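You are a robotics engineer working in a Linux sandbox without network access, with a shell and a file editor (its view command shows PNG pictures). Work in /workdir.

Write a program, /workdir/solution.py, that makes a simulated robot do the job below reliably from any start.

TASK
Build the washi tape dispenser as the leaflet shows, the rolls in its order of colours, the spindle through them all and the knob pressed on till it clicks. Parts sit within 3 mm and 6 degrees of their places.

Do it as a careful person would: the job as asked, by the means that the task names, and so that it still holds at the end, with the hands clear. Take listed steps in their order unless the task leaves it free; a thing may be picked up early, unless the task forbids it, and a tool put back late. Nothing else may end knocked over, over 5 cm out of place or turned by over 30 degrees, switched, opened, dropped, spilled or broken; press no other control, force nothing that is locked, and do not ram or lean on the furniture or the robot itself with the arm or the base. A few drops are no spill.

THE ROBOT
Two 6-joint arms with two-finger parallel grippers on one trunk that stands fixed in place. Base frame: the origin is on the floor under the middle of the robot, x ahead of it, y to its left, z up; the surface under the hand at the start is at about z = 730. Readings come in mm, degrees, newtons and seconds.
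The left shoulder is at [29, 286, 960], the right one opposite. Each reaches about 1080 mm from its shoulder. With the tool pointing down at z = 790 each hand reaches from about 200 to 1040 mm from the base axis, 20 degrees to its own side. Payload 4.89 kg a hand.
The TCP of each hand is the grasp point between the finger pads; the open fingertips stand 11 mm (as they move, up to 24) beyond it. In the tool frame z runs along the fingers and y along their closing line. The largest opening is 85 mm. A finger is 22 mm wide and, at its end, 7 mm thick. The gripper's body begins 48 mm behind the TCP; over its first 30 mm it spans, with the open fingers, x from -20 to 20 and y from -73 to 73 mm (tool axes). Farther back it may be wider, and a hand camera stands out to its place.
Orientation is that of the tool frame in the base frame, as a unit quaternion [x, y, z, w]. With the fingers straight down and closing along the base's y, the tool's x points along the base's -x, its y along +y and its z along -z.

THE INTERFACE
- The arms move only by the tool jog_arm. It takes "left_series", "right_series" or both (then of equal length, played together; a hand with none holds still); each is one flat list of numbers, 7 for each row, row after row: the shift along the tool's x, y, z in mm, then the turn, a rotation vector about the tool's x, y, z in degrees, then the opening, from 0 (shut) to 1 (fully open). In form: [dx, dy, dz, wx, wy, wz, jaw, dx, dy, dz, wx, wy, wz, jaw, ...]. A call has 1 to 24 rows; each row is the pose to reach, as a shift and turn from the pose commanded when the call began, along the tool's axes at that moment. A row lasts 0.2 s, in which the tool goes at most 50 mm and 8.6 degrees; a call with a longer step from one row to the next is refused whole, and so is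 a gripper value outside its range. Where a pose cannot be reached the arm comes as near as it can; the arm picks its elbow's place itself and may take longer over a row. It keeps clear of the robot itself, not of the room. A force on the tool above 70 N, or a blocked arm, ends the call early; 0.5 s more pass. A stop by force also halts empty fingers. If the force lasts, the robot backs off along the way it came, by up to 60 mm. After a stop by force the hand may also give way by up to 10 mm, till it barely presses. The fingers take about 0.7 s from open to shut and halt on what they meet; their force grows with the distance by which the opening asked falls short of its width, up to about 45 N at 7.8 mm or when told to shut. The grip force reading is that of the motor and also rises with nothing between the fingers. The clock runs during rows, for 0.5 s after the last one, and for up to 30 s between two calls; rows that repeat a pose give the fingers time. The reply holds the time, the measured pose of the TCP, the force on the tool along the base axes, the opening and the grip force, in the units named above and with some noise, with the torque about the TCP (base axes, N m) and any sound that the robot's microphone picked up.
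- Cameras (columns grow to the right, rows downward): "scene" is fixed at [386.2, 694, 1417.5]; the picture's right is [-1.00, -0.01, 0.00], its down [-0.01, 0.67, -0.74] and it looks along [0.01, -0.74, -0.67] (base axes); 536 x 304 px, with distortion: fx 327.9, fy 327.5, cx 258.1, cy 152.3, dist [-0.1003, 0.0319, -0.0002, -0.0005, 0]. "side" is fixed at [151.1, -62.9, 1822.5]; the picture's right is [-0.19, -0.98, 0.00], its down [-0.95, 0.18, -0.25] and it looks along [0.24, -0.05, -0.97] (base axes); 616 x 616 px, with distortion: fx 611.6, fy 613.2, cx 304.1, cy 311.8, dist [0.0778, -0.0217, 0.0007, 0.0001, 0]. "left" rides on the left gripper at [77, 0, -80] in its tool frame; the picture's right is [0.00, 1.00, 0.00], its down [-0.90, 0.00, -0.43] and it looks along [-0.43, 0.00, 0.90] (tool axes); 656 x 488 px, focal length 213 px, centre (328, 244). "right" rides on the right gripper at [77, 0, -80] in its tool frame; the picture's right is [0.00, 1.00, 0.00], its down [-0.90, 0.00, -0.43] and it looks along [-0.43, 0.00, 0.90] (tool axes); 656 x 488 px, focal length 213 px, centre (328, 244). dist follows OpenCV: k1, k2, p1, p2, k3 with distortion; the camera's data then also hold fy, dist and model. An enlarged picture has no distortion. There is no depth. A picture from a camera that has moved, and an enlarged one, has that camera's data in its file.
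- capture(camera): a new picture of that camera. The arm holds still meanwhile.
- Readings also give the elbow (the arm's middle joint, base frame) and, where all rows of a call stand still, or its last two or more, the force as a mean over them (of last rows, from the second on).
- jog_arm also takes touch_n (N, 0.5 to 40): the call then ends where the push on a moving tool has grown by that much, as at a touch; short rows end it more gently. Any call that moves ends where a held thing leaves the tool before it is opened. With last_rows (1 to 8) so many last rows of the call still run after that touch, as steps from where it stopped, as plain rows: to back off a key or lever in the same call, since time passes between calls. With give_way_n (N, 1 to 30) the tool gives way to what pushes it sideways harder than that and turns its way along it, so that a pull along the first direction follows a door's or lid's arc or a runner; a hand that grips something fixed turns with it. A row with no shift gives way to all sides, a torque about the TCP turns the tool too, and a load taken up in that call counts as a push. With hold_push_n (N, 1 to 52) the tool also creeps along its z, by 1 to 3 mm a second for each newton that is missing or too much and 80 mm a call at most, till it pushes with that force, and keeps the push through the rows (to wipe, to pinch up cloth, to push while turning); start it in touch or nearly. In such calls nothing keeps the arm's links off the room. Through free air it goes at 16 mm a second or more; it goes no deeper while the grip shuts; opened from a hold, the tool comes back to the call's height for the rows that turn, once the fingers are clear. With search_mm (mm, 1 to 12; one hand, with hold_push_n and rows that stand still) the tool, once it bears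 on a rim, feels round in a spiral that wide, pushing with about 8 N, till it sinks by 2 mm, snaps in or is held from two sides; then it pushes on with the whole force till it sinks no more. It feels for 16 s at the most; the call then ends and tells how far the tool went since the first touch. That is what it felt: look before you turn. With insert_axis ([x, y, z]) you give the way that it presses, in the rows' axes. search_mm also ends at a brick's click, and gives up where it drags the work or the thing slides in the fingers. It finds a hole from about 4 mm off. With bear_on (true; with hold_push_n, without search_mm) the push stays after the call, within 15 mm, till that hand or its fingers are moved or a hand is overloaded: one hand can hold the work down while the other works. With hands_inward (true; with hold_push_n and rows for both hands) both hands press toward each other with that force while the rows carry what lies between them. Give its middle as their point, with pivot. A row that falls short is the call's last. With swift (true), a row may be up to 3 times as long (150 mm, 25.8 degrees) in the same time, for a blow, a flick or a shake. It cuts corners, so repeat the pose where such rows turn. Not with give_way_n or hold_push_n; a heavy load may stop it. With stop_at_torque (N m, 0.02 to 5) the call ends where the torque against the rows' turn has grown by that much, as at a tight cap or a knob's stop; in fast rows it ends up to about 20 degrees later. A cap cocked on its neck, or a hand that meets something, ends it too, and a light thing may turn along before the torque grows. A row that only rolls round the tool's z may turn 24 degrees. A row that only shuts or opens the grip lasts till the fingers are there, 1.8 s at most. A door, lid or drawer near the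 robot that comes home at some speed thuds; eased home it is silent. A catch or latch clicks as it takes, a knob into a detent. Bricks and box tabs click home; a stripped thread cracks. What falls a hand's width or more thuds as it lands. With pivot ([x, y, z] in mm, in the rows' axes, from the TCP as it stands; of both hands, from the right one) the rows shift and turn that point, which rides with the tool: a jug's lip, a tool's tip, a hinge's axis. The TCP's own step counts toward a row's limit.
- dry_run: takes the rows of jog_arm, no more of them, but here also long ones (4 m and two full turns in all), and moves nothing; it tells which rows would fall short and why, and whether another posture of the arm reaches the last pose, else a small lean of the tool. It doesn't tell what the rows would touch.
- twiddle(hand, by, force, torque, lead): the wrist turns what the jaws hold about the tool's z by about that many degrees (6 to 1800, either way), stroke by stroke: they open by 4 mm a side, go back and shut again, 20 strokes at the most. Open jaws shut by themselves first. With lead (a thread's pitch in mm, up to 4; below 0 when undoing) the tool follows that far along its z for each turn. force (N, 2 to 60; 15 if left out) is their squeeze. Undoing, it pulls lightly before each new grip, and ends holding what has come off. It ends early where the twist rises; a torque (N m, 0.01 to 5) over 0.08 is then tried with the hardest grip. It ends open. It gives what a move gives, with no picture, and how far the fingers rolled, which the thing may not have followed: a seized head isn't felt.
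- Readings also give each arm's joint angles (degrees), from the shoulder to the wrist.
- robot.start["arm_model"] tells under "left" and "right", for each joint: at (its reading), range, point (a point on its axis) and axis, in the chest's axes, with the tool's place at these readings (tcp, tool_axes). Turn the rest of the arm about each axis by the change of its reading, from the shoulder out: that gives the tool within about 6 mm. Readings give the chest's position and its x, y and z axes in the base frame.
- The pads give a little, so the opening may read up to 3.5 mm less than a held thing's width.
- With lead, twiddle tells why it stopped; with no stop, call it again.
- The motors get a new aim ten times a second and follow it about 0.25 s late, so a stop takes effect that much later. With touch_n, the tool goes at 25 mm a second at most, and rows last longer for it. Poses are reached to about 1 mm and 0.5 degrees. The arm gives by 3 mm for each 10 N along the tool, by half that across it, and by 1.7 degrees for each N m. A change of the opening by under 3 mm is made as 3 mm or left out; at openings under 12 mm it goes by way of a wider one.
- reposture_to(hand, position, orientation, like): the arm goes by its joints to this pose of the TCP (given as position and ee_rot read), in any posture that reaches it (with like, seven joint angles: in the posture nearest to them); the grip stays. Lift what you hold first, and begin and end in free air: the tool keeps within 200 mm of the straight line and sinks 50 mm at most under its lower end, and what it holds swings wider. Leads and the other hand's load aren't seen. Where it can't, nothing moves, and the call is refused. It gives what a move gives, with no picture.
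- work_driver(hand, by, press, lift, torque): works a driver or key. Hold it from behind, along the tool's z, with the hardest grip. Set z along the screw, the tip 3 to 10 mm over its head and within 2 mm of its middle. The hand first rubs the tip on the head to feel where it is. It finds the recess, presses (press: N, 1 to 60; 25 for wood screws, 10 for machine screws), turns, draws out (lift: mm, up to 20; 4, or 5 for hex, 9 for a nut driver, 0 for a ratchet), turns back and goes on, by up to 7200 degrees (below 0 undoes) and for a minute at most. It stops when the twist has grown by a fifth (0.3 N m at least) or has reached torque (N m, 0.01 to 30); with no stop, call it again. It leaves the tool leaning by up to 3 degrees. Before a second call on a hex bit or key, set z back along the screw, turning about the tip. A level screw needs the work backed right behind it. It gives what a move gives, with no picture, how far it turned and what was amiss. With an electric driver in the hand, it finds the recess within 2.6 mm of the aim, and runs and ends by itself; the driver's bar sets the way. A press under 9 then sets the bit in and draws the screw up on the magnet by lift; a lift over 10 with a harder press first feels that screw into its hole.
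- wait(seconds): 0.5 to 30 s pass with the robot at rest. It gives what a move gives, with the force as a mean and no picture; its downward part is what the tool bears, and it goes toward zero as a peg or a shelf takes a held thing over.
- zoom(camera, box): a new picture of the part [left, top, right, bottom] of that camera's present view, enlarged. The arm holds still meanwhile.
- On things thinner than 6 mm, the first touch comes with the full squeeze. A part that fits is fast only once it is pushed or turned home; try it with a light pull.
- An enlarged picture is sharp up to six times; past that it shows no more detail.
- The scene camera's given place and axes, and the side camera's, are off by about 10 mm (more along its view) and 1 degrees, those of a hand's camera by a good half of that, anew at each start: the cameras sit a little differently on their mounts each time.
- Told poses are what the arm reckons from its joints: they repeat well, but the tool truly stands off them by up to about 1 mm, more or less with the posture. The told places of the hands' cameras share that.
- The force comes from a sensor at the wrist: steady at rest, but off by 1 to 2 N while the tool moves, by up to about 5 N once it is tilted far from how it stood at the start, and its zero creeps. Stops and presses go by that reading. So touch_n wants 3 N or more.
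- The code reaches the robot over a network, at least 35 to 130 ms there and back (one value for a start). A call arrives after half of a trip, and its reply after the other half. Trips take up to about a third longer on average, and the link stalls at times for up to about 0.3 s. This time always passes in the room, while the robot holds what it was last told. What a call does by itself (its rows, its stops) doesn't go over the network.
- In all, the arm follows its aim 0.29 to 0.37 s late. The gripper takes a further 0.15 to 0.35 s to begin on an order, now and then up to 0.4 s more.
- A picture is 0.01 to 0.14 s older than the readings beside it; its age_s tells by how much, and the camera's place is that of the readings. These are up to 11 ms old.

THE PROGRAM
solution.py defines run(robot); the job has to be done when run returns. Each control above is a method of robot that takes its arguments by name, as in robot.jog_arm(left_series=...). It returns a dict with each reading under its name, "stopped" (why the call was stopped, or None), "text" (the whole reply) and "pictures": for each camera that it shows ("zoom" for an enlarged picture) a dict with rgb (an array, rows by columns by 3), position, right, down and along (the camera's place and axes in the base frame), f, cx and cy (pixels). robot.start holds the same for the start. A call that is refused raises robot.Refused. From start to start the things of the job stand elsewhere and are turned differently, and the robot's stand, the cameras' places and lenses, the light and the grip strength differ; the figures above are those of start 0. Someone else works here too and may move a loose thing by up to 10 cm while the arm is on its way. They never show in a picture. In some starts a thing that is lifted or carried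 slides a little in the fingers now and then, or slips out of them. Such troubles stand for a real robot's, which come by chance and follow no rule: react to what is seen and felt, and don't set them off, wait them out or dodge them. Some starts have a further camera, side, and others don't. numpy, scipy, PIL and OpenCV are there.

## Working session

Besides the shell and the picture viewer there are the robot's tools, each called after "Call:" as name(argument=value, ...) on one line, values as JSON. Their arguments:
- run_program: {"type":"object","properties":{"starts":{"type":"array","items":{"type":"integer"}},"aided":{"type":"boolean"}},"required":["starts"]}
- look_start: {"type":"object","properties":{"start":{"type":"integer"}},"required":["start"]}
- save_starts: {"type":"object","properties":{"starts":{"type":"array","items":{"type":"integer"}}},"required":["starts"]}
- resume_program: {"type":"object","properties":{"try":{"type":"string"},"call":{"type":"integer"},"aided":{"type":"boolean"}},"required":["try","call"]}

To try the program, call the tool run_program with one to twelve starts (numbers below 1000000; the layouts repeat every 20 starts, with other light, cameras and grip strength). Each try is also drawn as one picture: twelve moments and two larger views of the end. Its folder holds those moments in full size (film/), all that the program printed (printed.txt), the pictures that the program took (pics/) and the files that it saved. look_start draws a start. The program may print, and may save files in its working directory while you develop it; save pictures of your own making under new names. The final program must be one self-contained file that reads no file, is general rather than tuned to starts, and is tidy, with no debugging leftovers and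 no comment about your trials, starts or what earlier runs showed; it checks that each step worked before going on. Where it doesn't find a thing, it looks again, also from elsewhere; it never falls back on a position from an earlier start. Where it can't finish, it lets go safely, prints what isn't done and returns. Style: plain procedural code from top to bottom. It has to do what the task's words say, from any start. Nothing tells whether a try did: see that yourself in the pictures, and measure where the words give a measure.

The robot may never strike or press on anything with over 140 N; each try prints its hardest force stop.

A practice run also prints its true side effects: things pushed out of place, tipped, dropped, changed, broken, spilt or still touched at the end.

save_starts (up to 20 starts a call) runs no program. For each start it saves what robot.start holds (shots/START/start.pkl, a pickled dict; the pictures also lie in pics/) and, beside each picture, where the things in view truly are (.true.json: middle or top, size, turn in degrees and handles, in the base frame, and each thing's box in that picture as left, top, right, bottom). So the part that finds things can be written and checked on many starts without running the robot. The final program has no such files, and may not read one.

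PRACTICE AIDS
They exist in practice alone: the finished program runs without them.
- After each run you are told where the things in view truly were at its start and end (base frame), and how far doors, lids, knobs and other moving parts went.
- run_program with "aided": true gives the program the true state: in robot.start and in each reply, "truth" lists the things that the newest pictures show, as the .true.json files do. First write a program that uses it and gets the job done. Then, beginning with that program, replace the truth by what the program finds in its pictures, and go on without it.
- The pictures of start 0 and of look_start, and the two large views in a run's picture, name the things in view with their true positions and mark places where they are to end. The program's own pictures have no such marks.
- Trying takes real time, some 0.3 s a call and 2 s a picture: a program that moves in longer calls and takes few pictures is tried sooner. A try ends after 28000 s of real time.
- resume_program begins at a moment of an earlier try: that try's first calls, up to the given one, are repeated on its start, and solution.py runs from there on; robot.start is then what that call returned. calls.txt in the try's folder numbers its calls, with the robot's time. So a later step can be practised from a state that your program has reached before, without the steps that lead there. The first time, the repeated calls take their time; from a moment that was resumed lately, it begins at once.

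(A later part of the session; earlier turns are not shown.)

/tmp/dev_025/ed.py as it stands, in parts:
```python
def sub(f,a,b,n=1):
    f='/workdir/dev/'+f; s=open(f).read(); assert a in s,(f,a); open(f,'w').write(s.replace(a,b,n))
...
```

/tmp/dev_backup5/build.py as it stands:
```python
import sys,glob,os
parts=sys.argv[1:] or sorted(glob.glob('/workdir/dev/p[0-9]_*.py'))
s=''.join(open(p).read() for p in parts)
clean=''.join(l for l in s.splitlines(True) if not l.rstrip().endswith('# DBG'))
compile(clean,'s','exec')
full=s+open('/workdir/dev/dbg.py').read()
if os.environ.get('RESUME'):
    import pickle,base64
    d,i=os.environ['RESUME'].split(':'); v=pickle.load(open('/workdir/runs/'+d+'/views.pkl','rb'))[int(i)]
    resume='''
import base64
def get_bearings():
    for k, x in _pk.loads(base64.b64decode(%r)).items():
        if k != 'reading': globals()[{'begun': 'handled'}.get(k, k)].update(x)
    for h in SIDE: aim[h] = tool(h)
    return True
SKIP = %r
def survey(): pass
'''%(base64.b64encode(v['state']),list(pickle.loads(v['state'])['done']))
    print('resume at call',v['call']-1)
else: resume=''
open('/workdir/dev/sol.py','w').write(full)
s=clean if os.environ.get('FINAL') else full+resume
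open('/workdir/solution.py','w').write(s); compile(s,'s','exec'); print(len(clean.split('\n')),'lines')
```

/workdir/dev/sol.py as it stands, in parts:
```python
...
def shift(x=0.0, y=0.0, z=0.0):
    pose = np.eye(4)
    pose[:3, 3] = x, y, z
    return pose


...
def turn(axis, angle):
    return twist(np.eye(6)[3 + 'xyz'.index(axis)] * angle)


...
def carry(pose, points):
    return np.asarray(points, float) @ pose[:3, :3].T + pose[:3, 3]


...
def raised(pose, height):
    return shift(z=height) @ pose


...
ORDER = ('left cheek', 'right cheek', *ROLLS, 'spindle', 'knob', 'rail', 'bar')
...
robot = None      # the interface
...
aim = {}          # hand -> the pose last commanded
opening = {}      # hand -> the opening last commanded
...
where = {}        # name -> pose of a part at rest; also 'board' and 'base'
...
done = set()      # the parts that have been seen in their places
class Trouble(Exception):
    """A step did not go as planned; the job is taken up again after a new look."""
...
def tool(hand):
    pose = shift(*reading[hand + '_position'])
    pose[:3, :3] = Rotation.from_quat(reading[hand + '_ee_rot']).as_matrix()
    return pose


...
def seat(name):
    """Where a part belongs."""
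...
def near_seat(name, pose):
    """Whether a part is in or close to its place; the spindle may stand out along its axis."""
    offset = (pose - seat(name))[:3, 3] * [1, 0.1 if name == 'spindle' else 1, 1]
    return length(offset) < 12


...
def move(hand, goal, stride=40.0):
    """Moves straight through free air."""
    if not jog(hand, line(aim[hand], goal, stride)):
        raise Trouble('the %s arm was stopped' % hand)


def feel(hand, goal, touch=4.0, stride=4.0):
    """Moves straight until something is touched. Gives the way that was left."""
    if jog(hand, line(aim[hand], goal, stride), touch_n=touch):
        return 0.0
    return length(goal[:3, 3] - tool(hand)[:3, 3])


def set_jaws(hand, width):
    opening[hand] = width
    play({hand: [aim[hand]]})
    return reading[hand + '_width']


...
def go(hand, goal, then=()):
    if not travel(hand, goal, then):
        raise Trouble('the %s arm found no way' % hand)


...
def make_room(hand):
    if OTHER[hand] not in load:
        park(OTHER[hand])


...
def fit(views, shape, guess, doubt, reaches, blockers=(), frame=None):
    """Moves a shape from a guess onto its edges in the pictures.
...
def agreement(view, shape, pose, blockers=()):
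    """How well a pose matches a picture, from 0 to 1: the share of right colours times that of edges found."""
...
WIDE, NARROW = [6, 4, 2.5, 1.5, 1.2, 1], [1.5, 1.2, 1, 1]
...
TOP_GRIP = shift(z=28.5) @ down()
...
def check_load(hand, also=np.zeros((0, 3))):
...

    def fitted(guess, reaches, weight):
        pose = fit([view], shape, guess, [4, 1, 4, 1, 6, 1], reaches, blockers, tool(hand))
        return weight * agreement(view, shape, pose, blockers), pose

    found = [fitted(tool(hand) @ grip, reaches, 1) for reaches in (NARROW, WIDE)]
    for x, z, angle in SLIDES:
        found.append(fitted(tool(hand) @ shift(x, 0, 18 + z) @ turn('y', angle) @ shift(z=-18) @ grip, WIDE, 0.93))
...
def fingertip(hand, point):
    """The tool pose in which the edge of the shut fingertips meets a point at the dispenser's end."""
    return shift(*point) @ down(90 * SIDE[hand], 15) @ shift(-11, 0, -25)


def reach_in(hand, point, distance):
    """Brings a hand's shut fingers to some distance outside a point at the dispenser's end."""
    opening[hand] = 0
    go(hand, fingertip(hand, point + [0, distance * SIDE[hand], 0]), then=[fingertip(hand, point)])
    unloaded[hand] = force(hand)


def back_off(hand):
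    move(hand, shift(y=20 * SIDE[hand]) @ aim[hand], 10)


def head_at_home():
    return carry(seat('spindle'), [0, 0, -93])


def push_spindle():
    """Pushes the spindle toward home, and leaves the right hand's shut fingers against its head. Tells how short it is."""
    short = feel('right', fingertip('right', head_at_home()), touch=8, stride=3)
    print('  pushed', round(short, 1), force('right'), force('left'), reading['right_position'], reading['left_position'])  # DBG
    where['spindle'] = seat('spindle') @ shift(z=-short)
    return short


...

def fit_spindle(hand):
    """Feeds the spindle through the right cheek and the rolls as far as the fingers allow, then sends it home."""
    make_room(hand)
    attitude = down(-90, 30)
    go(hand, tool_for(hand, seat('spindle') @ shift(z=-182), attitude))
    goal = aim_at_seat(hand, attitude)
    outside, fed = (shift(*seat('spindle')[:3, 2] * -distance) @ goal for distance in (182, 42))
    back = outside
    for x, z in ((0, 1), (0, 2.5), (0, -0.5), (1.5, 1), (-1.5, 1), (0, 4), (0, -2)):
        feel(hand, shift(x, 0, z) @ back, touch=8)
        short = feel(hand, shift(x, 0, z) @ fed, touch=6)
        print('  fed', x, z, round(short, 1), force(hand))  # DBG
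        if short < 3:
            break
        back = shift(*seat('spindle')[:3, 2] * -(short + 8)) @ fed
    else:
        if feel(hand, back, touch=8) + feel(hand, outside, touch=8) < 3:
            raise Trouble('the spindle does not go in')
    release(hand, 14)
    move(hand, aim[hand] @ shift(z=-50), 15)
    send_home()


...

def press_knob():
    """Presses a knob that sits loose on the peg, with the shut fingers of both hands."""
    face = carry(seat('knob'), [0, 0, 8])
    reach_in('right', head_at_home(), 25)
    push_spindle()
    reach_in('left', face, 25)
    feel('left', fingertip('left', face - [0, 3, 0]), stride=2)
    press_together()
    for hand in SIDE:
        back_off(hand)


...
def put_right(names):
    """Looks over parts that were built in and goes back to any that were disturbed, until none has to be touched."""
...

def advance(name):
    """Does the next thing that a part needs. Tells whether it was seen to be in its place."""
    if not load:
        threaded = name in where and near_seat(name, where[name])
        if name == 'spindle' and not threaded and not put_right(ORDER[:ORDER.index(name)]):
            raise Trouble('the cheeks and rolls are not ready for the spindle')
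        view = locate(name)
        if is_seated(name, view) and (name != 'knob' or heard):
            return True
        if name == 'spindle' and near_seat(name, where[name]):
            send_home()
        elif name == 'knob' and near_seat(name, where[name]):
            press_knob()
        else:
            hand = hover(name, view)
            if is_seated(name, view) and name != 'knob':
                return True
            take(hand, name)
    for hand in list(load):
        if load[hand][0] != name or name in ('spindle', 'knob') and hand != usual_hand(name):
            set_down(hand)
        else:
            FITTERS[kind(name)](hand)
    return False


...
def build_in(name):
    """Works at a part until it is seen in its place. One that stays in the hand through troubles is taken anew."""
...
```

```bash
cd /workdir/dev; cat > /tmp/x.py <<'E'
from ed import *
sub('p7_grip.py','''    def fitted(guess, reaches, weight):
        pose = fit([view], shape, guess, [4, 1, 4, 1, 6, 1], reaches, blockers, tool(hand))
        return weight * agreement(view, shape, pose, blockers), pose

    found = [fitted(tool(hand) @ grip, reaches, 1) for reaches in (NARROW, WIDE)]
''','''    def fitted(guess, reaches, weight, droop=6):
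        pose = fit([view], shape, guess, [4, 1, 4, 1, droop, 1], reaches, blockers, tool(hand))
        return weight * agreement(view, shape, pose, blockers), pose

    found = [fitted(tool(hand) @ grip, reaches, 1) for reaches in (NARROW, WIDE)]
    if name == 'spindle':  # seen along its length, only a large droop shows reliably
        found.append(fitted(tool(hand) @ grip, NARROW, 1.4, droop=0))
''')
sub('p8_build.py','''def fit_spindle(hand):''','''def push_spindle_back():
    """Pushes the spindle's end back, out of the way of the left cheek."""
    end = carry(seat('spindle'), [0, 1, 93])
    make_room('left')
    reach_in('left', end, 20)
    feel('left', fingertip('left', end - [0, 21, 0]), touch=8, stride=3)
    where['spindle'] = seat('spindle') @ shift(z=-21)
    done.discard('spindle')
    back_off('left')


def fit_spindle(hand):''')
sub('p8_build.py','''def advance(name):
    """Does the next thing that a part needs. Tells whether it was seen to be in its place."""
    if not load:
        threaded = name in where and near_seat(name, where[name])
        if name == 'spindle' and not threaded and not put_right(ORDER[:ORDER.index(name)]):
            raise Trouble('the cheeks and rolls are not ready for the spindle')
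''','''def ready_for(name):
    """Makes sure of the parts that the spindle or the knob is about to lock in."""
    if name == 'spindle':
        return put_right(ORDER[:ORDER.index(name)])
    return build_in('left cheek') and ('spindle' in done or build_in('spindle') and ready_for(name))


def advance(name):
    """Does the next thing that a part needs. Tells whether it was seen to be in its place."""
    if not load:
        begun = name in where and near_seat(name, where[name])
        if name in ('spindle', 'knob') and not begun and not ready_for(name):
            raise Trouble('the dispenser is not ready for the %s' % name)
''')
sub('p8_build.py','''            press_knob()
        else:
''','''            press_knob()
        elif name == 'left cheek' and 'spindle' in done:
            push_spindle_back()
        else:
''')
E
PYTHONPATH=. python3 /tmp/x.py; cd ..; python3 dev/build.py; python3 - <<'E'
import sys; sys.path.insert(0,'/workdir/dev')
from sol import *
where['base']=shift(0,0,738)
print(carry(seat('spindle'),[0,1,93]))
E
```

```text
1724 lines
[  0.   89.5 777.5]
```

```bash
cd /workdir; cat > /tmp/extra.py <<'E'
_sh, _knocked = send_home, []
def send_home():
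    if not _knocked:
        _knocked.append(1)
        make_room('left')
        g = seat('left cheek') @ shift(-30, 0, -6) @ TOP_GRIP
        opening['left'] = 16
        go('left', raised(g, 40), then=[g])
        feel('left', g, touch=6)
        set_jaws('left', 0)
        move('left', raised(g, 13), 5)
        pivot = carry(seat('left cheek'), [0, 0, -20])
        way = robot.rng.choice([14, 25])
        move('left', shift(0, 5, 0) @ shift(*pivot) @ turn('x', -way) @ shift(*-pivot) @ raised(g, 13), 5)
        set_jaws('left', 30)
        move('left', aim['left'] @ shift(z=-50), 10)
        print('KNOCKED', way, 'c%d' % (len(robot.log) - 1))
        reach_in('right', head_at_home(), 18 + 42)
        push_spindle()
        back_off('right')
        return
    _sh()
E
EXTRA="$(cat /tmp/extra.py)" python3 dev/build.py
```

```text
1724 lines
```

Call:
run_program(starts=[8,45,44,2,6,11,16,1], aided=true)

```text
start 8: the program ran to its end; ended at 796 s after 521 calls; force stops 0; side effects: none; picture: runs/031_start8/film.png
truly, at the start (base frame, mm): white cheek middle [370.0, 50.0, 766.0], turned 0.0 degrees; white cheek middle [290.0, 50.0, 766.0], turned 0.0 degrees; pink washi roll middle [300.0, -306.0, 745.0], turned 98.0 degrees; orange washi roll middle [476.0, -546.0, 745.0], turned -131.0 degrees; yellow washi roll middle [314.0, -568.0, 745.0], turned -80.0 degrees; green washi roll middle [462.0, -372.0, 745.0], turned -179.0 degrees; teal washi roll middle [388.0, -512.0, 745.0], turned -146.0 degrees; blue washi roll middle [383.0, -359.0, 745.0], turned -114.0 degrees; purple washi roll middle [211.0, -425.0, 742.0], turned 18.0 degrees; wooden spindle middle [495.0, -166.0, 756.0], turned -88.0 degrees; gold front bar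 middle [455.0, 215.0, 744.0], turned 164.0 degrees; wooden back rail middle [505.0, 75.0, 751.0], turned -90.0 degrees; red end knob middle [334.0, 147.0, 746.0], turned 91.0 degrees; dispenser leaflet middle [717.0, -182.0, 863.0], turned -97.0 degrees; red ribbon reel middle [500.0, -670.0, 739.0], turned -90.0 degrees; blue ribbon reel middle [595.0, -665.0, 739.0], turned -90.0 degrees
truly, at the end (base frame, mm): white cheek middle [365.0, -94.0, 774.0], turned 90.0 degrees; white cheek middle [365.0, -246.0, 774.0], turned 90.0 degrees; pink washi roll middle [365.0, -112.0, 779.0], turned 0.0 degrees; orange washi roll middle [365.0, -131.0, 779.0], turned -180.0 degrees; yellow washi roll middle [365.0, -150.0, 779.0], turned 0.0 degrees; green washi roll middle [365.0, -169.0, 779.0], turned -180.0 degrees; teal washi roll middle [365.0, -189.0, 779.0], turned -180.0 degrees; blue washi roll middle [365.0, -209.0, 779.0], turned -180.0 degrees; purple washi roll middle [365.0, -228.0, 779.0], turned 0.0 degrees; wooden spindle middle [365.0, -174.0, 779.0], turned 0.0 degrees; gold front bar middle [332.0, -170.0, 792.0], turned 90.0 degrees; wooden back rail middle [398.0, -170.0, 792.0], turned 90.0 degrees; red end knob middle [365.0, -82.0, 779.0], turned -180.0 degrees; shut purple tin middle [500.0, 330.0, 740.0], turned -78.0 degrees; red ribbon reel middle [500.0, -670.0, 739.0], turned -90.0 degrees; shut orange tin middle [558.0, 392.0, 740.0], turned -110.0 degrees
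217 s: the orange is no longer where it was
KNOCKED 25 c419
The dispenser is built.
end 795.5

start 45: the program ran to its end; ended at 771 s after 516 calls; force stops 0; side effects: none; picture: runs/031_start45/film.png
truly, at the start (base frame, mm): white cheek middle [420.0, 250.0, 766.0], turned 0.0 degrees; white cheek middle [340.0, 250.0, 766.0], turned 0.0 degrees; pink washi roll middle [557.0, -110.0, 745.0], turned -179.0 degrees; orange washi roll middle [450.0, -223.0, 745.0], turned -78.0 degrees; yellow washi roll middle [281.0, -379.0, 743.0], turned 11.0 degrees; green washi roll middle [489.0, -326.0, 745.0], turned 109.0 degrees; teal washi roll middle [418.0, -111.0, 745.0], turned -72.0 degrees; blue washi roll middle [569.0, -312.0, 745.0], turned 178.0 degrees; purple washi roll middle [330.0, -277.0, 745.0], turned -8.0 degrees; wooden spindle middle [545.0, 34.0, 756.0], turned -86.0 degrees; gold front bar middle [522.0, 355.0, 744.0], turned 168.0 degrees; wooden back rail middle [359.0, 422.0, 744.0], turned -5.0 degrees; red end knob middle [311.0, 122.0, 746.0], turned 180.0 degrees; dispenser leaflet middle [753.0, 11.0, 863.0], turned -98.0 degrees; dispenser base middle [415.0, 30.0, 752.0], turned -90.0 degrees; green project board middle [435.0, 30.0, 738.0], turned -90.0 degrees
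truly, at the end (base frame, mm): white cheek middle [415.0, 107.0, 774.0], turned 90.0 degrees; white cheek middle [415.0, -46.0, 774.0], turned 90.0 degrees; pink washi roll middle [415.0, 88.0, 779.0], turned -180.0 degrees; orange washi roll middle [415.0, 70.0, 779.0], turned 0.0 degrees; yellow washi roll middle [415.0, 50.0, 779.0], turned 0.0 degrees; green washi roll middle [416.0, 31.0, 779.0], turned -180.0 degrees; teal washi roll middle [416.0, 12.0, 779.0], turned -180.0 degrees; blue washi roll middle [416.0, -9.0, 779.0], turned -180.0 degrees; purple washi roll middle [416.0, -28.0, 779.0], turned 0.0 degrees; wooden spindle middle [415.0, 27.0, 779.0], turned 180.0 degrees; gold front bar middle [382.0, 32.0, 792.0], turned -90.0 degrees; wooden back rail middle [448.0, 30.0, 792.0], turned -90.0 degrees; red end knob middle [416.0, 119.0, 779.0], turned 180.0 degrees; shut purple tin middle [550.0, 530.0, 740.0], turned -78.0 degrees; red ribbon reel middle [550.0, -470.0, 739.0], turned -90.0 degrees; shut orange tin middle [608.0, 592.0, 740.0], turned -110.0 degrees
KNOCKED 25 c394
The dispenser is built.
end 771.5

start 44: the program ran to its end; ended at 764 s after 499 calls; force stops 0; side effects: none; picture: runs/031_start44/film.png
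truly, at the start (base frame, mm): white cheek middle [470.0, 200.0, 766.0], turned 0.0 degrees; white cheek middle [390.0, 200.0, 766.0], turned 0.0 degrees; pink washi roll middle [351.0, -391.0, 745.0], turned 80.0 degrees; orange washi roll middle [483.0, -185.0, 745.0], turned 97.0 degrees; yellow washi roll middle [382.0, -214.0, 745.0], turned 41.0 degrees; green washi roll middle [611.0, -186.0, 745.0], turned -13.0 degrees; teal washi roll middle [315.0, 32.0, 743.0], turned -17.0 degrees; blue washi roll middle [574.0, -360.0, 745.0], turned -158.0 degrees; purple washi roll middle [314.0, -317.0, 743.0], turned -40.0 degrees; wooden spindle middle [595.0, -16.0, 756.0], turned -49.0 degrees; gold front bar middle [524.0, 219.0, 744.0], turned 95.0 degrees; wooden back rail middle [577.0, 347.0, 746.0], turned 93.0 degrees; red end knob middle [595.0, 149.0, 746.0], turned 174.0 degrees; dispenser base middle [465.0, -20.0, 752.0], turned -90.0 degrees; shut purple tin middle [600.0, 480.0, 740.0], turned -78.0 degrees; green project board middle [485.0, -20.0, 738.0], turned -90.0 degrees
truly, at the end (base frame, mm): white cheek middle [466.0, 56.0, 774.0], turned 90.0 degrees; white cheek middle [466.0, -96.0, 774.0], turned 90.0 degrees; pink washi roll middle [465.0, 39.0, 779.0], turned 180.0 degrees; orange washi roll middle [465.0, 19.0, 779.0], turned 0.0 degrees; yellow washi roll middle [465.0, 0.0, 779.0], turned 0.0 degrees; green washi roll middle [465.0, -20.0, 779.0], turned 0.0 degrees; teal washi roll middle [465.0, -39.0, 779.0], turned 0.0 degrees; blue washi roll middle [465.0, -58.0, 779.0], turned -180.0 degrees; purple washi roll middle [465.0, -78.0, 779.0], turned 0.0 degrees; wooden spindle middle [466.0, -24.0, 779.0], turned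 -180.0 degrees; gold front bar middle [432.0, -20.0, 792.0], turned 90.0 degrees; wooden back rail middle [498.0, -20.0, 792.0], turned 90.0 degrees; red end knob middle [466.0, 68.0, 779.0], turned -180.0 degrees; shut purple tin middle [600.0, 480.0, 740.0], turned -78.0 degrees; red ribbon reel middle [600.0, -520.0, 739.0], turned -90.0 degrees; shut orange tin middle [658.0, 542.0, 740.0], turned -110.0 degrees
KNOCKED 25 c400
The dispenser is built.
end 764.4

start 2: the program ran to its end; ended at 1064 s after 698 calls; force stops 0; side effects: none; picture: runs/031_start2/film.png
truly, at the start (base frame, mm): white cheek middle [520.0, 250.0, 766.0], turned 0.0 degrees; white cheek middle [440.0, 250.0, 766.0], turned 0.0 degrees; pink washi roll middle [404.0, -18.0, 745.0], turned 49.0 degrees; orange washi roll middle [626.0, -362.0, 745.0], turned -39.0 degrees; yellow washi roll middle [541.0, -180.0, 745.0], turned -130.0 degrees; green washi roll middle [537.0, -115.0, 745.0], turned 2.0 degrees; teal washi roll middle [572.0, -286.0, 745.0], turned -99.0 degrees; blue washi roll middle [662.0, -104.0, 745.0], turned 2.0 degrees; purple washi roll middle [364.0, -160.0, 743.0], turned -151.0 degrees; wooden spindle middle [645.0, 34.0, 756.0], turned -88.0 degrees; gold front bar middle [544.0, 443.0, 739.0], turned 177.0 degrees; wooden back rail middle [669.0, 368.0, 748.0], turned -96.0 degrees; red end knob middle [395.0, 354.0, 746.0], turned 23.0 degrees; red ribbon reel middle [650.0, -470.0, 739.0], turned -90.0 degrees; dispenser base middle [515.0, 30.0, 752.0], turned -90.0 degrees; green project board middle [535.0, 30.0, 738.0], turned -90.0 degrees
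truly, at the end (base frame, mm): white cheek middle [514.0, -47.0, 774.0], turned 90.0 degrees; white cheek middle [515.0, 106.0, 774.0], turned 90.0 degrees; pink washi roll middle [515.0, 88.0, 779.0], turned 0.0 degrees; orange washi roll middle [515.0, 69.0, 779.0], turned 0.0 degrees; yellow washi roll middle [515.0, 49.0, 779.0], turned 180.0 degrees; green washi roll middle [515.0, 30.0, 779.0], turned 0.0 degrees; teal washi roll middle [515.0, 10.0, 779.0], turned 180.0 degrees; blue washi roll middle [515.0, -10.0, 779.0], turned 0.0 degrees; purple washi roll middle [515.0, -29.0, 779.0], turned 180.0 degrees; wooden spindle middle [515.0, 26.0, 779.0], turned 0.0 degrees; gold front bar middle [482.0, 30.0, 792.0], turned 89.0 degrees; wooden back rail middle [548.0, 30.0, 792.0], turned -90.0 degrees; red end knob middle [516.0, 118.0, 779.0], turned 0.0 degrees; shut purple tin middle [650.0, 530.0, 740.0], turned -78.0 degrees; red ribbon reel middle [650.0, -470.0, 739.0], turned -90.0 degrees; shut orange tin middle [708.0, 592.0, 740.0], turned -110.0 degrees
KNOCKED 25 c395
771 s: the knob does not go onto the peg
820 s: the knob does not go onto the peg
997 s: the rail does not go into its place
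The dispenser is built.
end 1063.8

start 6: the program ran to its end; ended at 1207 s after 677 calls; force stops 0; side effects: none; picture: runs/031_start6/film.png
truly, at the start (base frame, mm): white cheek middle [720.0, 250.0, 766.0], turned 0.0 degrees; white cheek middle [640.0, 250.0, 766.0], turned 0.0 degrees; pink washi roll middle [885.0, -282.0, 745.0], turned 0.0 degrees; orange washi roll middle [587.0, 125.0, 745.0], turned -170.0 degrees; yellow washi roll middle [799.0, -113.0, 745.0], turned -104.0 degrees; green washi roll middle [617.0, -65.0, 745.0], turned -174.0 degrees; teal washi roll middle [589.0, -375.0, 744.0], turned 152.0 degrees; blue washi roll middle [755.0, -339.0, 745.0], turned -32.0 degrees; purple washi roll middle [666.0, -352.0, 745.0], turned 101.0 degrees; wooden spindle middle [845.0, 34.0, 756.0], turned -85.0 degrees; gold front bar middle [805.0, 275.0, 751.0], turned -90.0 degrees; wooden back rail middle [770.0, 421.0, 744.0], turned 13.0 degrees; red end knob middle [600.0, 55.0, 746.0], turned -128.0 degrees; dispenser base middle [715.0, 30.0, 752.0], turned -90.0 degrees; green project board middle [735.0, 30.0, 738.0], turned -90.0 degrees; red ribbon reel middle [850.0, -470.0, 739.0], turned -90.0 degrees
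truly, at the end (base frame, mm): white cheek middle [714.0, 106.0, 774.0], turned -90.0 degrees; white cheek middle [714.0, -47.0, 774.0], turned 90.0 degrees; pink washi roll middle [714.0, 88.0, 779.0], turned -180.0 degrees; orange washi roll middle [714.0, 68.0, 779.0], turned -180.0 degrees; yellow washi roll middle [714.0, 49.0, 779.0], turned -180.0 degrees; green washi roll middle [715.0, 29.0, 779.0], turned -180.0 degrees; teal washi roll middle [715.0, 11.0, 779.0], turned -180.0 degrees; blue washi roll middle [715.0, -9.0, 779.0], turned 0.0 degrees; purple washi roll middle [715.0, -28.0, 779.0], turned -180.0 degrees; wooden spindle middle [714.0, 26.0, 779.0], turned -180.0 degrees; gold front bar middle [681.0, 29.0, 792.0], turned -90.0 degrees; wooden back rail middle [747.0, 29.0, 792.0], turned -90.0 degrees; red end knob middle [714.0, 118.0, 779.0], turned 0.0 degrees; shut purple tin middle [850.0, 530.0, 740.0], turned -78.0 degrees; red ribbon reel middle [850.0, -470.0, 739.0], turned -90.0 degrees; shut orange tin middle [908.0, 592.0, 740.0], turned -110.0 degrees
KNOCKED 25 c414
891 s: the left cheek does not go into its place
The dispenser is built.
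end 1206.5

start 11: the program ran to its end; ended at 1034 s after 642 calls; force stops 0; side effects: none; picture: runs/031_start11/film.png
truly, at the start (base frame, mm): white cheek middle [470.0, 150.0, 766.0], turned 0.0 degrees; white cheek middle [390.0, 150.0, 766.0], turned 0.0 degrees; pink washi roll middle [530.0, -286.0, 745.0], turned 51.0 degrees; orange washi roll middle [350.0, -483.0, 742.0], turned 27.0 degrees; yellow washi roll middle [345.0, -221.0, 745.0], turned 119.0 degrees; green washi roll middle [320.0, -395.0, 744.0], turned 159.0 degrees; teal washi roll middle [500.0, -469.0, 745.0], turned 57.0 degrees; blue washi roll middle [624.0, -395.0, 745.0], turned -70.0 degrees; purple washi roll middle [314.0, -131.0, 743.0], turned -25.0 degrees; wooden spindle middle [595.0, -66.0, 756.0], turned -82.0 degrees; gold front bar middle [319.0, 111.0, 743.0], turned -68.0 degrees; wooden back rail middle [530.0, 309.0, 744.0], turned -36.0 degrees; red end knob middle [507.0, 171.0, 746.0], turned 9.0 degrees; dispenser leaflet middle [805.0, -117.0, 863.0], turned -100.0 degrees; dispenser base middle [465.0, -70.0, 752.0], turned -90.0 degrees; green project board middle [485.0, -70.0, 738.0], turned -90.0 degrees
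truly, at the end (base frame, mm): white cheek middle [465.0, -147.0, 774.0], turned 90.0 degrees; white cheek middle [465.0, 6.0, 774.0], turned -90.0 degrees; pink washi roll middle [465.0, -12.0, 779.0], turned 0.0 degrees; orange washi roll middle [465.0, -32.0, 779.0], turned -180.0 degrees; yellow washi roll middle [465.0, -51.0, 779.0], turned 0.0 degrees; green washi roll middle [465.0, -71.0, 779.0], turned -180.0 degrees; teal washi roll middle [465.0, -90.0, 779.0], turned 0.0 degrees; blue washi roll middle [465.0, -109.0, 779.0], turned 0.0 degrees; purple washi roll middle [465.0, -128.0, 779.0], turned 0.0 degrees; wooden spindle middle [465.0, -74.0, 779.0], turned 0.0 degrees; gold front bar middle [432.0, -70.0, 792.0], turned -90.0 degrees; wooden back rail middle [498.0, -71.0, 792.0], turned -90.0 degrees; red end knob middle [465.0, 18.0, 779.0], turned -180.0 degrees; shut purple tin middle [600.0, 430.0, 740.0], turned -78.0 degrees; red ribbon reel middle [600.0, -570.0, 739.0], turned -90.0 degrees; blue ribbon reel middle [695.0, -565.0, 739.0], turned -90.0 degrees
KNOCKED 14 c401
The dispenser is built.
end 1033.9

start 16: the program ran to its end; ended at 803 s after 512 calls; force stops 0; side effects: none; picture: runs/031_start16/film.png
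truly, at the start (base frame, mm): white cheek middle [420.0, 50.0, 766.0], turned 0.0 degrees; white cheek middle [340.0, 50.0, 766.0], turned 0.0 degrees; pink washi roll middle [589.0, -457.0, 745.0], turned 171.0 degrees; orange washi roll middle [472.0, -330.0, 745.0], turned 111.0 degrees; yellow washi roll middle [547.0, -569.0, 745.0], turned -35.0 degrees; green washi roll middle [539.0, -313.0, 745.0], turned 8.0 degrees; teal washi roll middle [290.0, -118.0, 745.0], turned 27.0 degrees; blue washi roll middle [351.0, -353.0, 745.0], turned 77.0 degrees; purple washi roll middle [284.0, -445.0, 745.0], turned -18.0 degrees; wooden spindle middle [545.0, -166.0, 756.0], turned -86.0 degrees; gold front bar middle [505.0, 75.0, 751.0], turned -90.0 degrees; wooden back rail middle [614.0, 142.0, 738.0], turned 88.0 degrees; red end knob middle [438.0, 158.0, 746.0], turned -115.0 degrees; shut purple tin middle [550.0, 330.0, 740.0], turned -78.0 degrees; shut green tin middle [657.0, 325.0, 740.0], turned -85.0 degrees; dispenser leaflet middle [764.0, -181.0, 863.0], turned -85.0 degrees
truly, at the end (base frame, mm): white cheek middle [416.0, -93.0, 774.0], turned 90.0 degrees; white cheek middle [415.0, -246.0, 774.0], turned 90.0 degrees; pink washi roll middle [416.0, -112.0, 779.0], turned 180.0 degrees; orange washi roll middle [416.0, -131.0, 779.0], turned 0.0 degrees; yellow washi roll middle [416.0, -150.0, 779.0], turned 0.0 degrees; green washi roll middle [416.0, -169.0, 779.0], turned 0.0 degrees; teal washi roll middle [415.0, -189.0, 779.0], turned 0.0 degrees; blue washi roll middle [415.0, -208.0, 779.0], turned 0.0 degrees; purple washi roll middle [415.0, -228.0, 779.0], turned 0.0 degrees; wooden spindle middle [415.0, -173.0, 779.0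], turned 180.0 degrees; gold front bar middle [382.0, -170.0, 792.0], turned -90.0 degrees; wooden back rail middle [449.0, -169.0, 792.0], turned -90.0 degrees; red end knob middle [416.0, -81.0, 779.0], turned 0.0 degrees; shut purple tin middle [550.0, 330.0, 740.0], turned -78.0 degrees; red ribbon reel middle [550.0, -670.0, 739.0], turned -90.0 degrees; shut orange tin middle [608.0, 392.0, 740.0], turned -110.0 degrees
KNOCKED 14 c397
The dispenser is built.
end 803.2

start 1: the program ran to its end; ended at 791 s after 501 calls; force stops 0; side effects: none; picture: runs/031_start1/film.png
truly, at the start (base frame, mm): white cheek middle [820.0, 250.0, 766.0], turned 0.0 degrees; white cheek middle [740.0, 250.0, 766.0], turned 0.0 degrees; pink washi roll middle [710.0, 56.0, 745.0], turned 5.0 degrees; orange washi roll middle [666.0, -325.0, 743.0], turned 116.0 degrees; yellow washi roll middle [870.0, -363.0, 745.0], turned 102.0 degrees; green washi roll middle [726.0, -19.0, 745.0], turned 15.0 degrees; teal washi roll middle [763.0, -121.0, 745.0], turned 131.0 degrees; blue washi roll middle [668.0, -134.0, 744.0], turned -9.0 degrees; purple washi roll middle [893.0, -288.0, 745.0], turned -7.0 degrees; wooden spindle middle [945.0, 34.0, 756.0], turned -86.0 degrees; gold front bar middle [938.0, 229.0, 751.0], turned 125.0 degrees; wooden back rail middle [773.0, 417.0, 744.0], turned -98.0 degrees; red end knob middle [681.0, 126.0, 746.0], turned 161.0 degrees
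truly, at the end (base frame, mm): white cheek middle [814.0, 107.0, 774.0], turned 90.0 degrees; white cheek middle [814.0, -46.0, 774.0], turned 90.0 degrees; pink washi roll middle [815.0, 89.0, 779.0], turned 0.0 degrees; orange washi roll middle [815.0, 69.0, 779.0], turned 180.0 degrees; yellow washi roll middle [815.0, 50.0, 779.0], turned 180.0 degrees; green washi roll middle [815.0, 31.0, 779.0], turned 0.0 degrees; teal washi roll middle [815.0, 11.0, 779.0], turned 180.0 degrees; blue washi roll middle [815.0, -8.0, 779.0], turned 0.0 degrees; purple washi roll middle [815.0, -27.0, 779.0], turned 0.0 degrees; wooden spindle middle [815.0, 27.0, 779.0], turned 0.0 degrees; gold front bar middle [781.0, 30.0, 792.0], turned 90.0 degrees; wooden back rail middle [847.0, 31.0, 792.0], turned -90.0 degrees; red end knob middle [815.0, 119.0, 779.0], turned 180.0 degrees; shut purple tin middle [950.0, 530.0, 740.0], turned -78.0 degrees; red ribbon reel middle [950.0, -470.0, 739.0], turned -90.0 degrees; shut orange tin middle [1008.0, 592.0, 740.0], turned -110.0 degrees
KNOCKED 25 c400
The dispenser is built.
end 790.8
```

```bash
cd /workdir; for s in 8 45 44 2 6 11 16 1; do echo "== $s"; grep -A14 "held spindle" runs/031_start$s/trace.txt | grep -v "^  base" | cut -c1-140 | head -14; done
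```

```text
== 8
  held spindle 1.11 [-0.1  0.   0.2] [47.7  0.2 44.1] [48.2  0.  44. ]
  fed 0 1 0.0 [ 1.  -0.6 -1. ]
KNOCKED 25 c419
  pushed 0.0 [ 0.3 -0.9  0.2] [ 0.6 -0.8  0. ] [366.4, -284.5, 800.1] [335.1, -44.5, 854.6]
  confirm spindle 0.68 [ 365.2 -175.9  778.8] tilt 90 [ 0.2 -0.9 -0.2] t658 v72 c428
  seated? spindle [[0.0, -1.8, 0.0]] 0.2
  confirm left cheek 0.89 [365.2 -93.7 779.3] tilt 0 [ 0.2 -0.7  5.3] t666 v73 c433
  seated? left cheek [[0.2, 0.4, 0.1]] 0.3
  confirm knob 0.96 [333.8 146.5 745.2] tilt 1 [-0.2 -0.5 -0.8] t669 v74 c436
  hover knob 0.86 [333.5 146.4 745.2] tilt 1 [-0.5 -0.6 -0.8] t673 v75 c439
  took knob left 33.6 [-0.2 -0.6 -0.2  0.   0.2 -0.1] tilt 30
  held knob 0.90 [-0.   0.9  0. ] [-3.9 -0.3 24.3] [-3.2 -0.  23.9]
  hole? [1.49 1.63 1.73]
  pushed 0.0 [ 0.2 -0.5 -0.1] [ 0.4 -0.6  0. ] [365.7, -284.1, 800.4] [364.8, -39.4, 794.5]
== 45
  held spindle 1.16 [ 0.   0.  -0.1] [48.7 -0.2 43.3] [48.7  0.  43.7]
  fed 0 1 0.0 [ 0.4 -0.9  0.6]
KNOCKED 25 c394
  pushed 0.0 [-0.6 -1.3  0.5] [ 0.4  0.7 -2.1] [414.9, -84.5, 800.0] [384.6, 155.8, 855.3]
  confirm spindle 0.67 [416.   24.5 778.9] tilt 90 [ 0.  -1.5 -0.1] t608 v67 c403
  seated? spindle [[1.2, -1.9, 0.0]] 0.0
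  confirm left cheek 0.90 [415.2 106.6 779.7] tilt 0 [-0.8 -0.4  5.7] t616 v68 c408
  seated? left cheek [[0.6, 0.3, 0.3]] 0.3
  confirm knob 0.96 [310.3 121.6 745.2] tilt 1 [-0.7 -0.4 -0.8] t618 v69 c411
  hover knob 0.82 [309.5 121.5 745.2] tilt 1 [-1.5 -0.5 -0.8] t621 v70 c414
  took knob left 33.6 [-0.3  0.4  0.2  0.  -0.  -0.3] tilt 30
  held knob 0.85 [-0.   1.3  0. ] [-4.1 -0.2 24.8] [-3.3  0.  24.3]
  hole? [1.56 1.69 1.75]
  pushed 0.0 [-0.1 -1.4  0.6] [ 1.1 -1.1 -2.8] [414.9, -84.4, 799.7] [413.8, 161.5, 794.7]
== 44
  held spindle 1.22 [ 0.1 -0.  -0.3] [47.8  0.1 44.3] [48.4  0.  44.2]
  fed 0 1 0.0 [ 0.4  0.6 -1.2]
KNOCKED 25 c400
  pushed 0.0 [-0.1  0.  -0.7] [-2.5 -0.1  1.1] [465.8, -134.8, 800.0] [435.3, 105.8, 854.8]
  confirm spindle 0.88 [466.5 -26.6 778.5] tilt 90 [ 0.5 -1.6 -0.5] t637 v68 c409
  seated? spindle [[0.7, -2.4, 0.0]] 0.4
  confirm left cheek 0.85 [466.3  57.1 779.6] tilt 1 [0.3 0.1 5.6] t644 v69 c414
  seated? left cheek [[0.7, 1.2, 0.6]] 0.7
  confirm knob 0.97 [595.2 149.9 745.9] tilt 0 [ 0.2  0.9 -0.1] t647 v70 c417
  hover knob 0.89 [595.2 149.8 745.1] tilt 0 [ 0.2  0.8 -0.9] t652 v71 c420
  took knob left 34.1 [ 0.3  0.4 -0.   0.2  0.2 -0. ] tilt 30
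  held knob 0.84 [-0.   0.8  0. ] [-3.1  0.1 24.4] [-2.7  0.  23.9]
  hole? [1.45 1.61 1.72]
  pushed 0.0 [ 0.2  0.  -0.4] [-5.5  1.   5.2] [466.3, -134.7, 800.1] [465.1, 110.8, 793.3]
== 2
  held spindle 1.17 [-0.1 -0.   0.1] [47.7  0.8 43.7] [48.1  0.  43.6]
  fed 0 1 0.0 [ 1.6 -1.1 -1.4]
KNOCKED 25 c395
  pushed 0.0 [-0.1 -1.   0.2] [-0.6  0.5  0. ] [514.2, -84.4, 799.6] [484.3, 155.3, 854.2]
  confirm spindle 0.58 [517.1  23.9 779.5] tilt 90 [ 0.1 -2.1 -2.5] t636 v67 c404
  seated? spindle [[2.7, -1.8, 1.2]] 0.6
  confirm left cheek 0.81 [517.9 106.8 781.3] tilt 3 [-0.1 -0.2  3.3] t644 v68 c409
  seated? left cheek [[3.5, 1.1, 2.5]] 3.3
  confirm left cheek 0.78 [516.9 106.2 781.3] tilt 3 [-0.1  0.2  3.3] t658 v69 c417
  seated? left cheek [[2.5, 0.5, 2.5]] 3.2
  confirm spindle 0.69 [517.7   6.7 779.7] tilt 92 [ 0.7 -2.3 -2.3] t666 v70 c422
  seated? spindle [[3.3, -19.0, 1.5]] 2.2
  pushed 0.0 [-0.4 -0.8  0. ] [-0.2  0.9  0.7] [514.9, -84.5, 799.4] [514.3, 126.8, 819.3]
  confirm spindle 0.51 [516.9  23.4 779.4] tilt 90 [-0.1 -2.6 -2.6] t693 v71 c436
== 6
  held spindle 1.10 [-0.2 -0.   0.3] [48.7  0.2 43.9] [48.5  0.  43.9]
  fed 0 1 0.0 [ 0.5  0.  -0.2]
KNOCKED 25 c414
  pushed 0.0 [ 0.3 -0.5 -0.1] [0.7 0.6 0.1] [716.0, -83.3, 800.1] [685.2, 156.7, 855.4]
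  confirm spindle 0.63 [716.8  25.8 778.8] tilt 90 [-0.2 -0.2  0.8] t647 v70 c424
  seated? spindle [[1.2, -1.2, 0.0]] 0.7
  confirm left cheek 0.01 [715.5 106.9 779.3] tilt 16 [ -0.5 -11.1   0.3] t654 v71 c429
  confirm left cheek 0.77 [717.  148.1 752.2] tilt 114 [ 1.   4.1 -1.8] t660 v73 c435
  seated? left cheek [[-1.4, 43.0, 0.0]] 113.8
  confirm left cheek 0.92 [717.1 148.5 751.2] tilt 114 [ 1.1  4.5 -2.8] t674 v74 c443
  seated? left cheek [[1.9, 38.0, 0.0]] 114.4
  hover left cheek 0.87 [716.8 148.6 751. ] tilt 114 [ 0.8  4.6 -3. ] t678 v75 c446
  seated? left cheek [[1.7, 38.0, 0.0]] 114.4
  took left cheek left 55.9 [-0.2 -0.4  0.1  0.2  0.  -0.1] tilt 24
== 11
  held spindle 1.12 [-0.2  0.   0.3] [48.5  0.4 45. ] [49.   0.  44.2]
  fed 0 1 0.0 [ 1.1 -1.6 -2.3]
KNOCKED 14 c401
  pushed 0.0 [ 1.  -1.7 -1.7] [-0.1 -1.9 -0.5] [464.7, -184.5, 799.7] [434.9, 36.1, 861.6]
  confirm spindle 0.60 [463.9 -75.6 778.9] tilt 90 [-0.1 -0.6  0.9] t625 v68 c411
  seated? spindle [[-1.2, -1.4, 0.0]] 0.8
  confirm left cheek 0.05 [466.3   6.7 782.1] tilt 17 [ -0.7 -10.3  -1.9] t632 v69 c416
  confirm left cheek 0.65 [466.2  46.3 750.6] tilt 112 [-0.8  3.3 -3.4] t638 v71 c422
  seated? left cheek [[-1.9, 44.6, 0.0]] 111.6
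  confirm left cheek 0.89 [466.4  46.8 751.4] tilt 115 [-0.6  3.8 -2.6] t655 v72 c430
  seated? left cheek [[0.4, 36.2, 0.0]] 114.7
  hover left cheek 0.81 [466.4  47.  751.4] tilt 115 [-0.6  4.  -2.6] t658 v73 c433
  seated? left cheek [[0.4, 36.4, 0.0]] 114.8
  took left cheek left 55.9 [ 0.   0.3 -0.3 -0.1  0.3 -0.1] tilt 25
== 16
  held spindle 1.15 [ 0.  0. -0.] [48.5 -0.2 43.8] [48.5 -0.  43.6]
  fed 0 1 0.0 [-0.4 -2.   0.7]
KNOCKED 14 c397
  pushed 0.0 [-0.4 -1.   1.3] [ 0.8 -0.6 -0.6] [414.1, -283.4, 799.7] [384.9, -62.6, 862.3]
  confirm spindle 0.68 [ 415.6 -174.7  779. ] tilt 90 [-0.4 -1.7 -0. ] t648 v67 c407
  seated? spindle [[0.8, -1.0, 0.0]] 0.5
  confirm left cheek 0.85 [414.9 -93.6 779.6] tilt 0 [-1.1 -0.6  5.6] t656 v68 c412
  seated? left cheek [[-0.2, 0.1, 0.1]] 0.4
  confirm knob 0.98 [437.1 157.1 745.8] tilt 0 [-0.9 -0.9 -0.2] t659 v69 c415
  hover knob 0.86 [437.1 157.1 745.1] tilt 0 [-0.9 -0.9 -0.9] t662 v70 c418
  took knob left 34.1 [-0.1  0.2 -0.5 -0.1 -0.  -0. ] tilt 30
  held knob 0.87 [-0.   0.9  0. ] [-3.6 -0.4 23.7] [-3.1  0.  23.5]
  hole? [1.47 1.59 1.66]
  pushed 0.0 [-0.7 -1.2  0.9] [-0.3 -1.9  3.7] [415.3, -283.9, 800.5] [414.9, -38.9, 793.9]
== 1
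  held spindle 1.15 [-0.1  0.   0.3] [49.4  0.1 43.8] [49.  -0.  43.8]
  fed 0 1 0.0 [-1.4 -1.8  0.5]
KNOCKED 25 c400
  pushed 0.0 [-0.6 -1.2  0.7] [ 1.5 -2.3  0.4] [814.5, -82.9, 799.9] [784.1, 156.0, 855.5]
  confirm spindle 0.81 [814.7  26.1 778.7] tilt 90 [-0.3 -0.9 -0.3] t658 v67 c410
  seated? spindle [[0.3, -0.6, 0.0]] 0.0
  confirm left cheek 0.91 [814.3 107.3 779.9] tilt 0 [-0.7 -0.7  5.9] t666 v68 c415
  seated? left cheek [[0.2, 0.6, 0.7]] 0.4
  confirm knob 0.97 [679.8 126.1 745.8] tilt 0 [-1.2  0.1 -0.2] t669 v69 c418
  hover knob 0.86 [679.1 126.  745.1] tilt 0 [-1.9  0.  -0.9] t672 v70 c421
  took knob left 33.6 [ 0.5 -0.2  0.1  0.1 -0.2 -0.1] tilt 30
  held knob 0.85 [-0.   1.1  0. ] [-3.3 -0.2 21.7] [-2.5  0.  21.8]
  hole? [1.47 1.59 1.64]
  pushed 0.0 [-1.2 -1.2  0.2] [ 2.5 -0.8  1.6] [814.7, -83.9, 799.8] [813.9, 159.5, 792.9]
```

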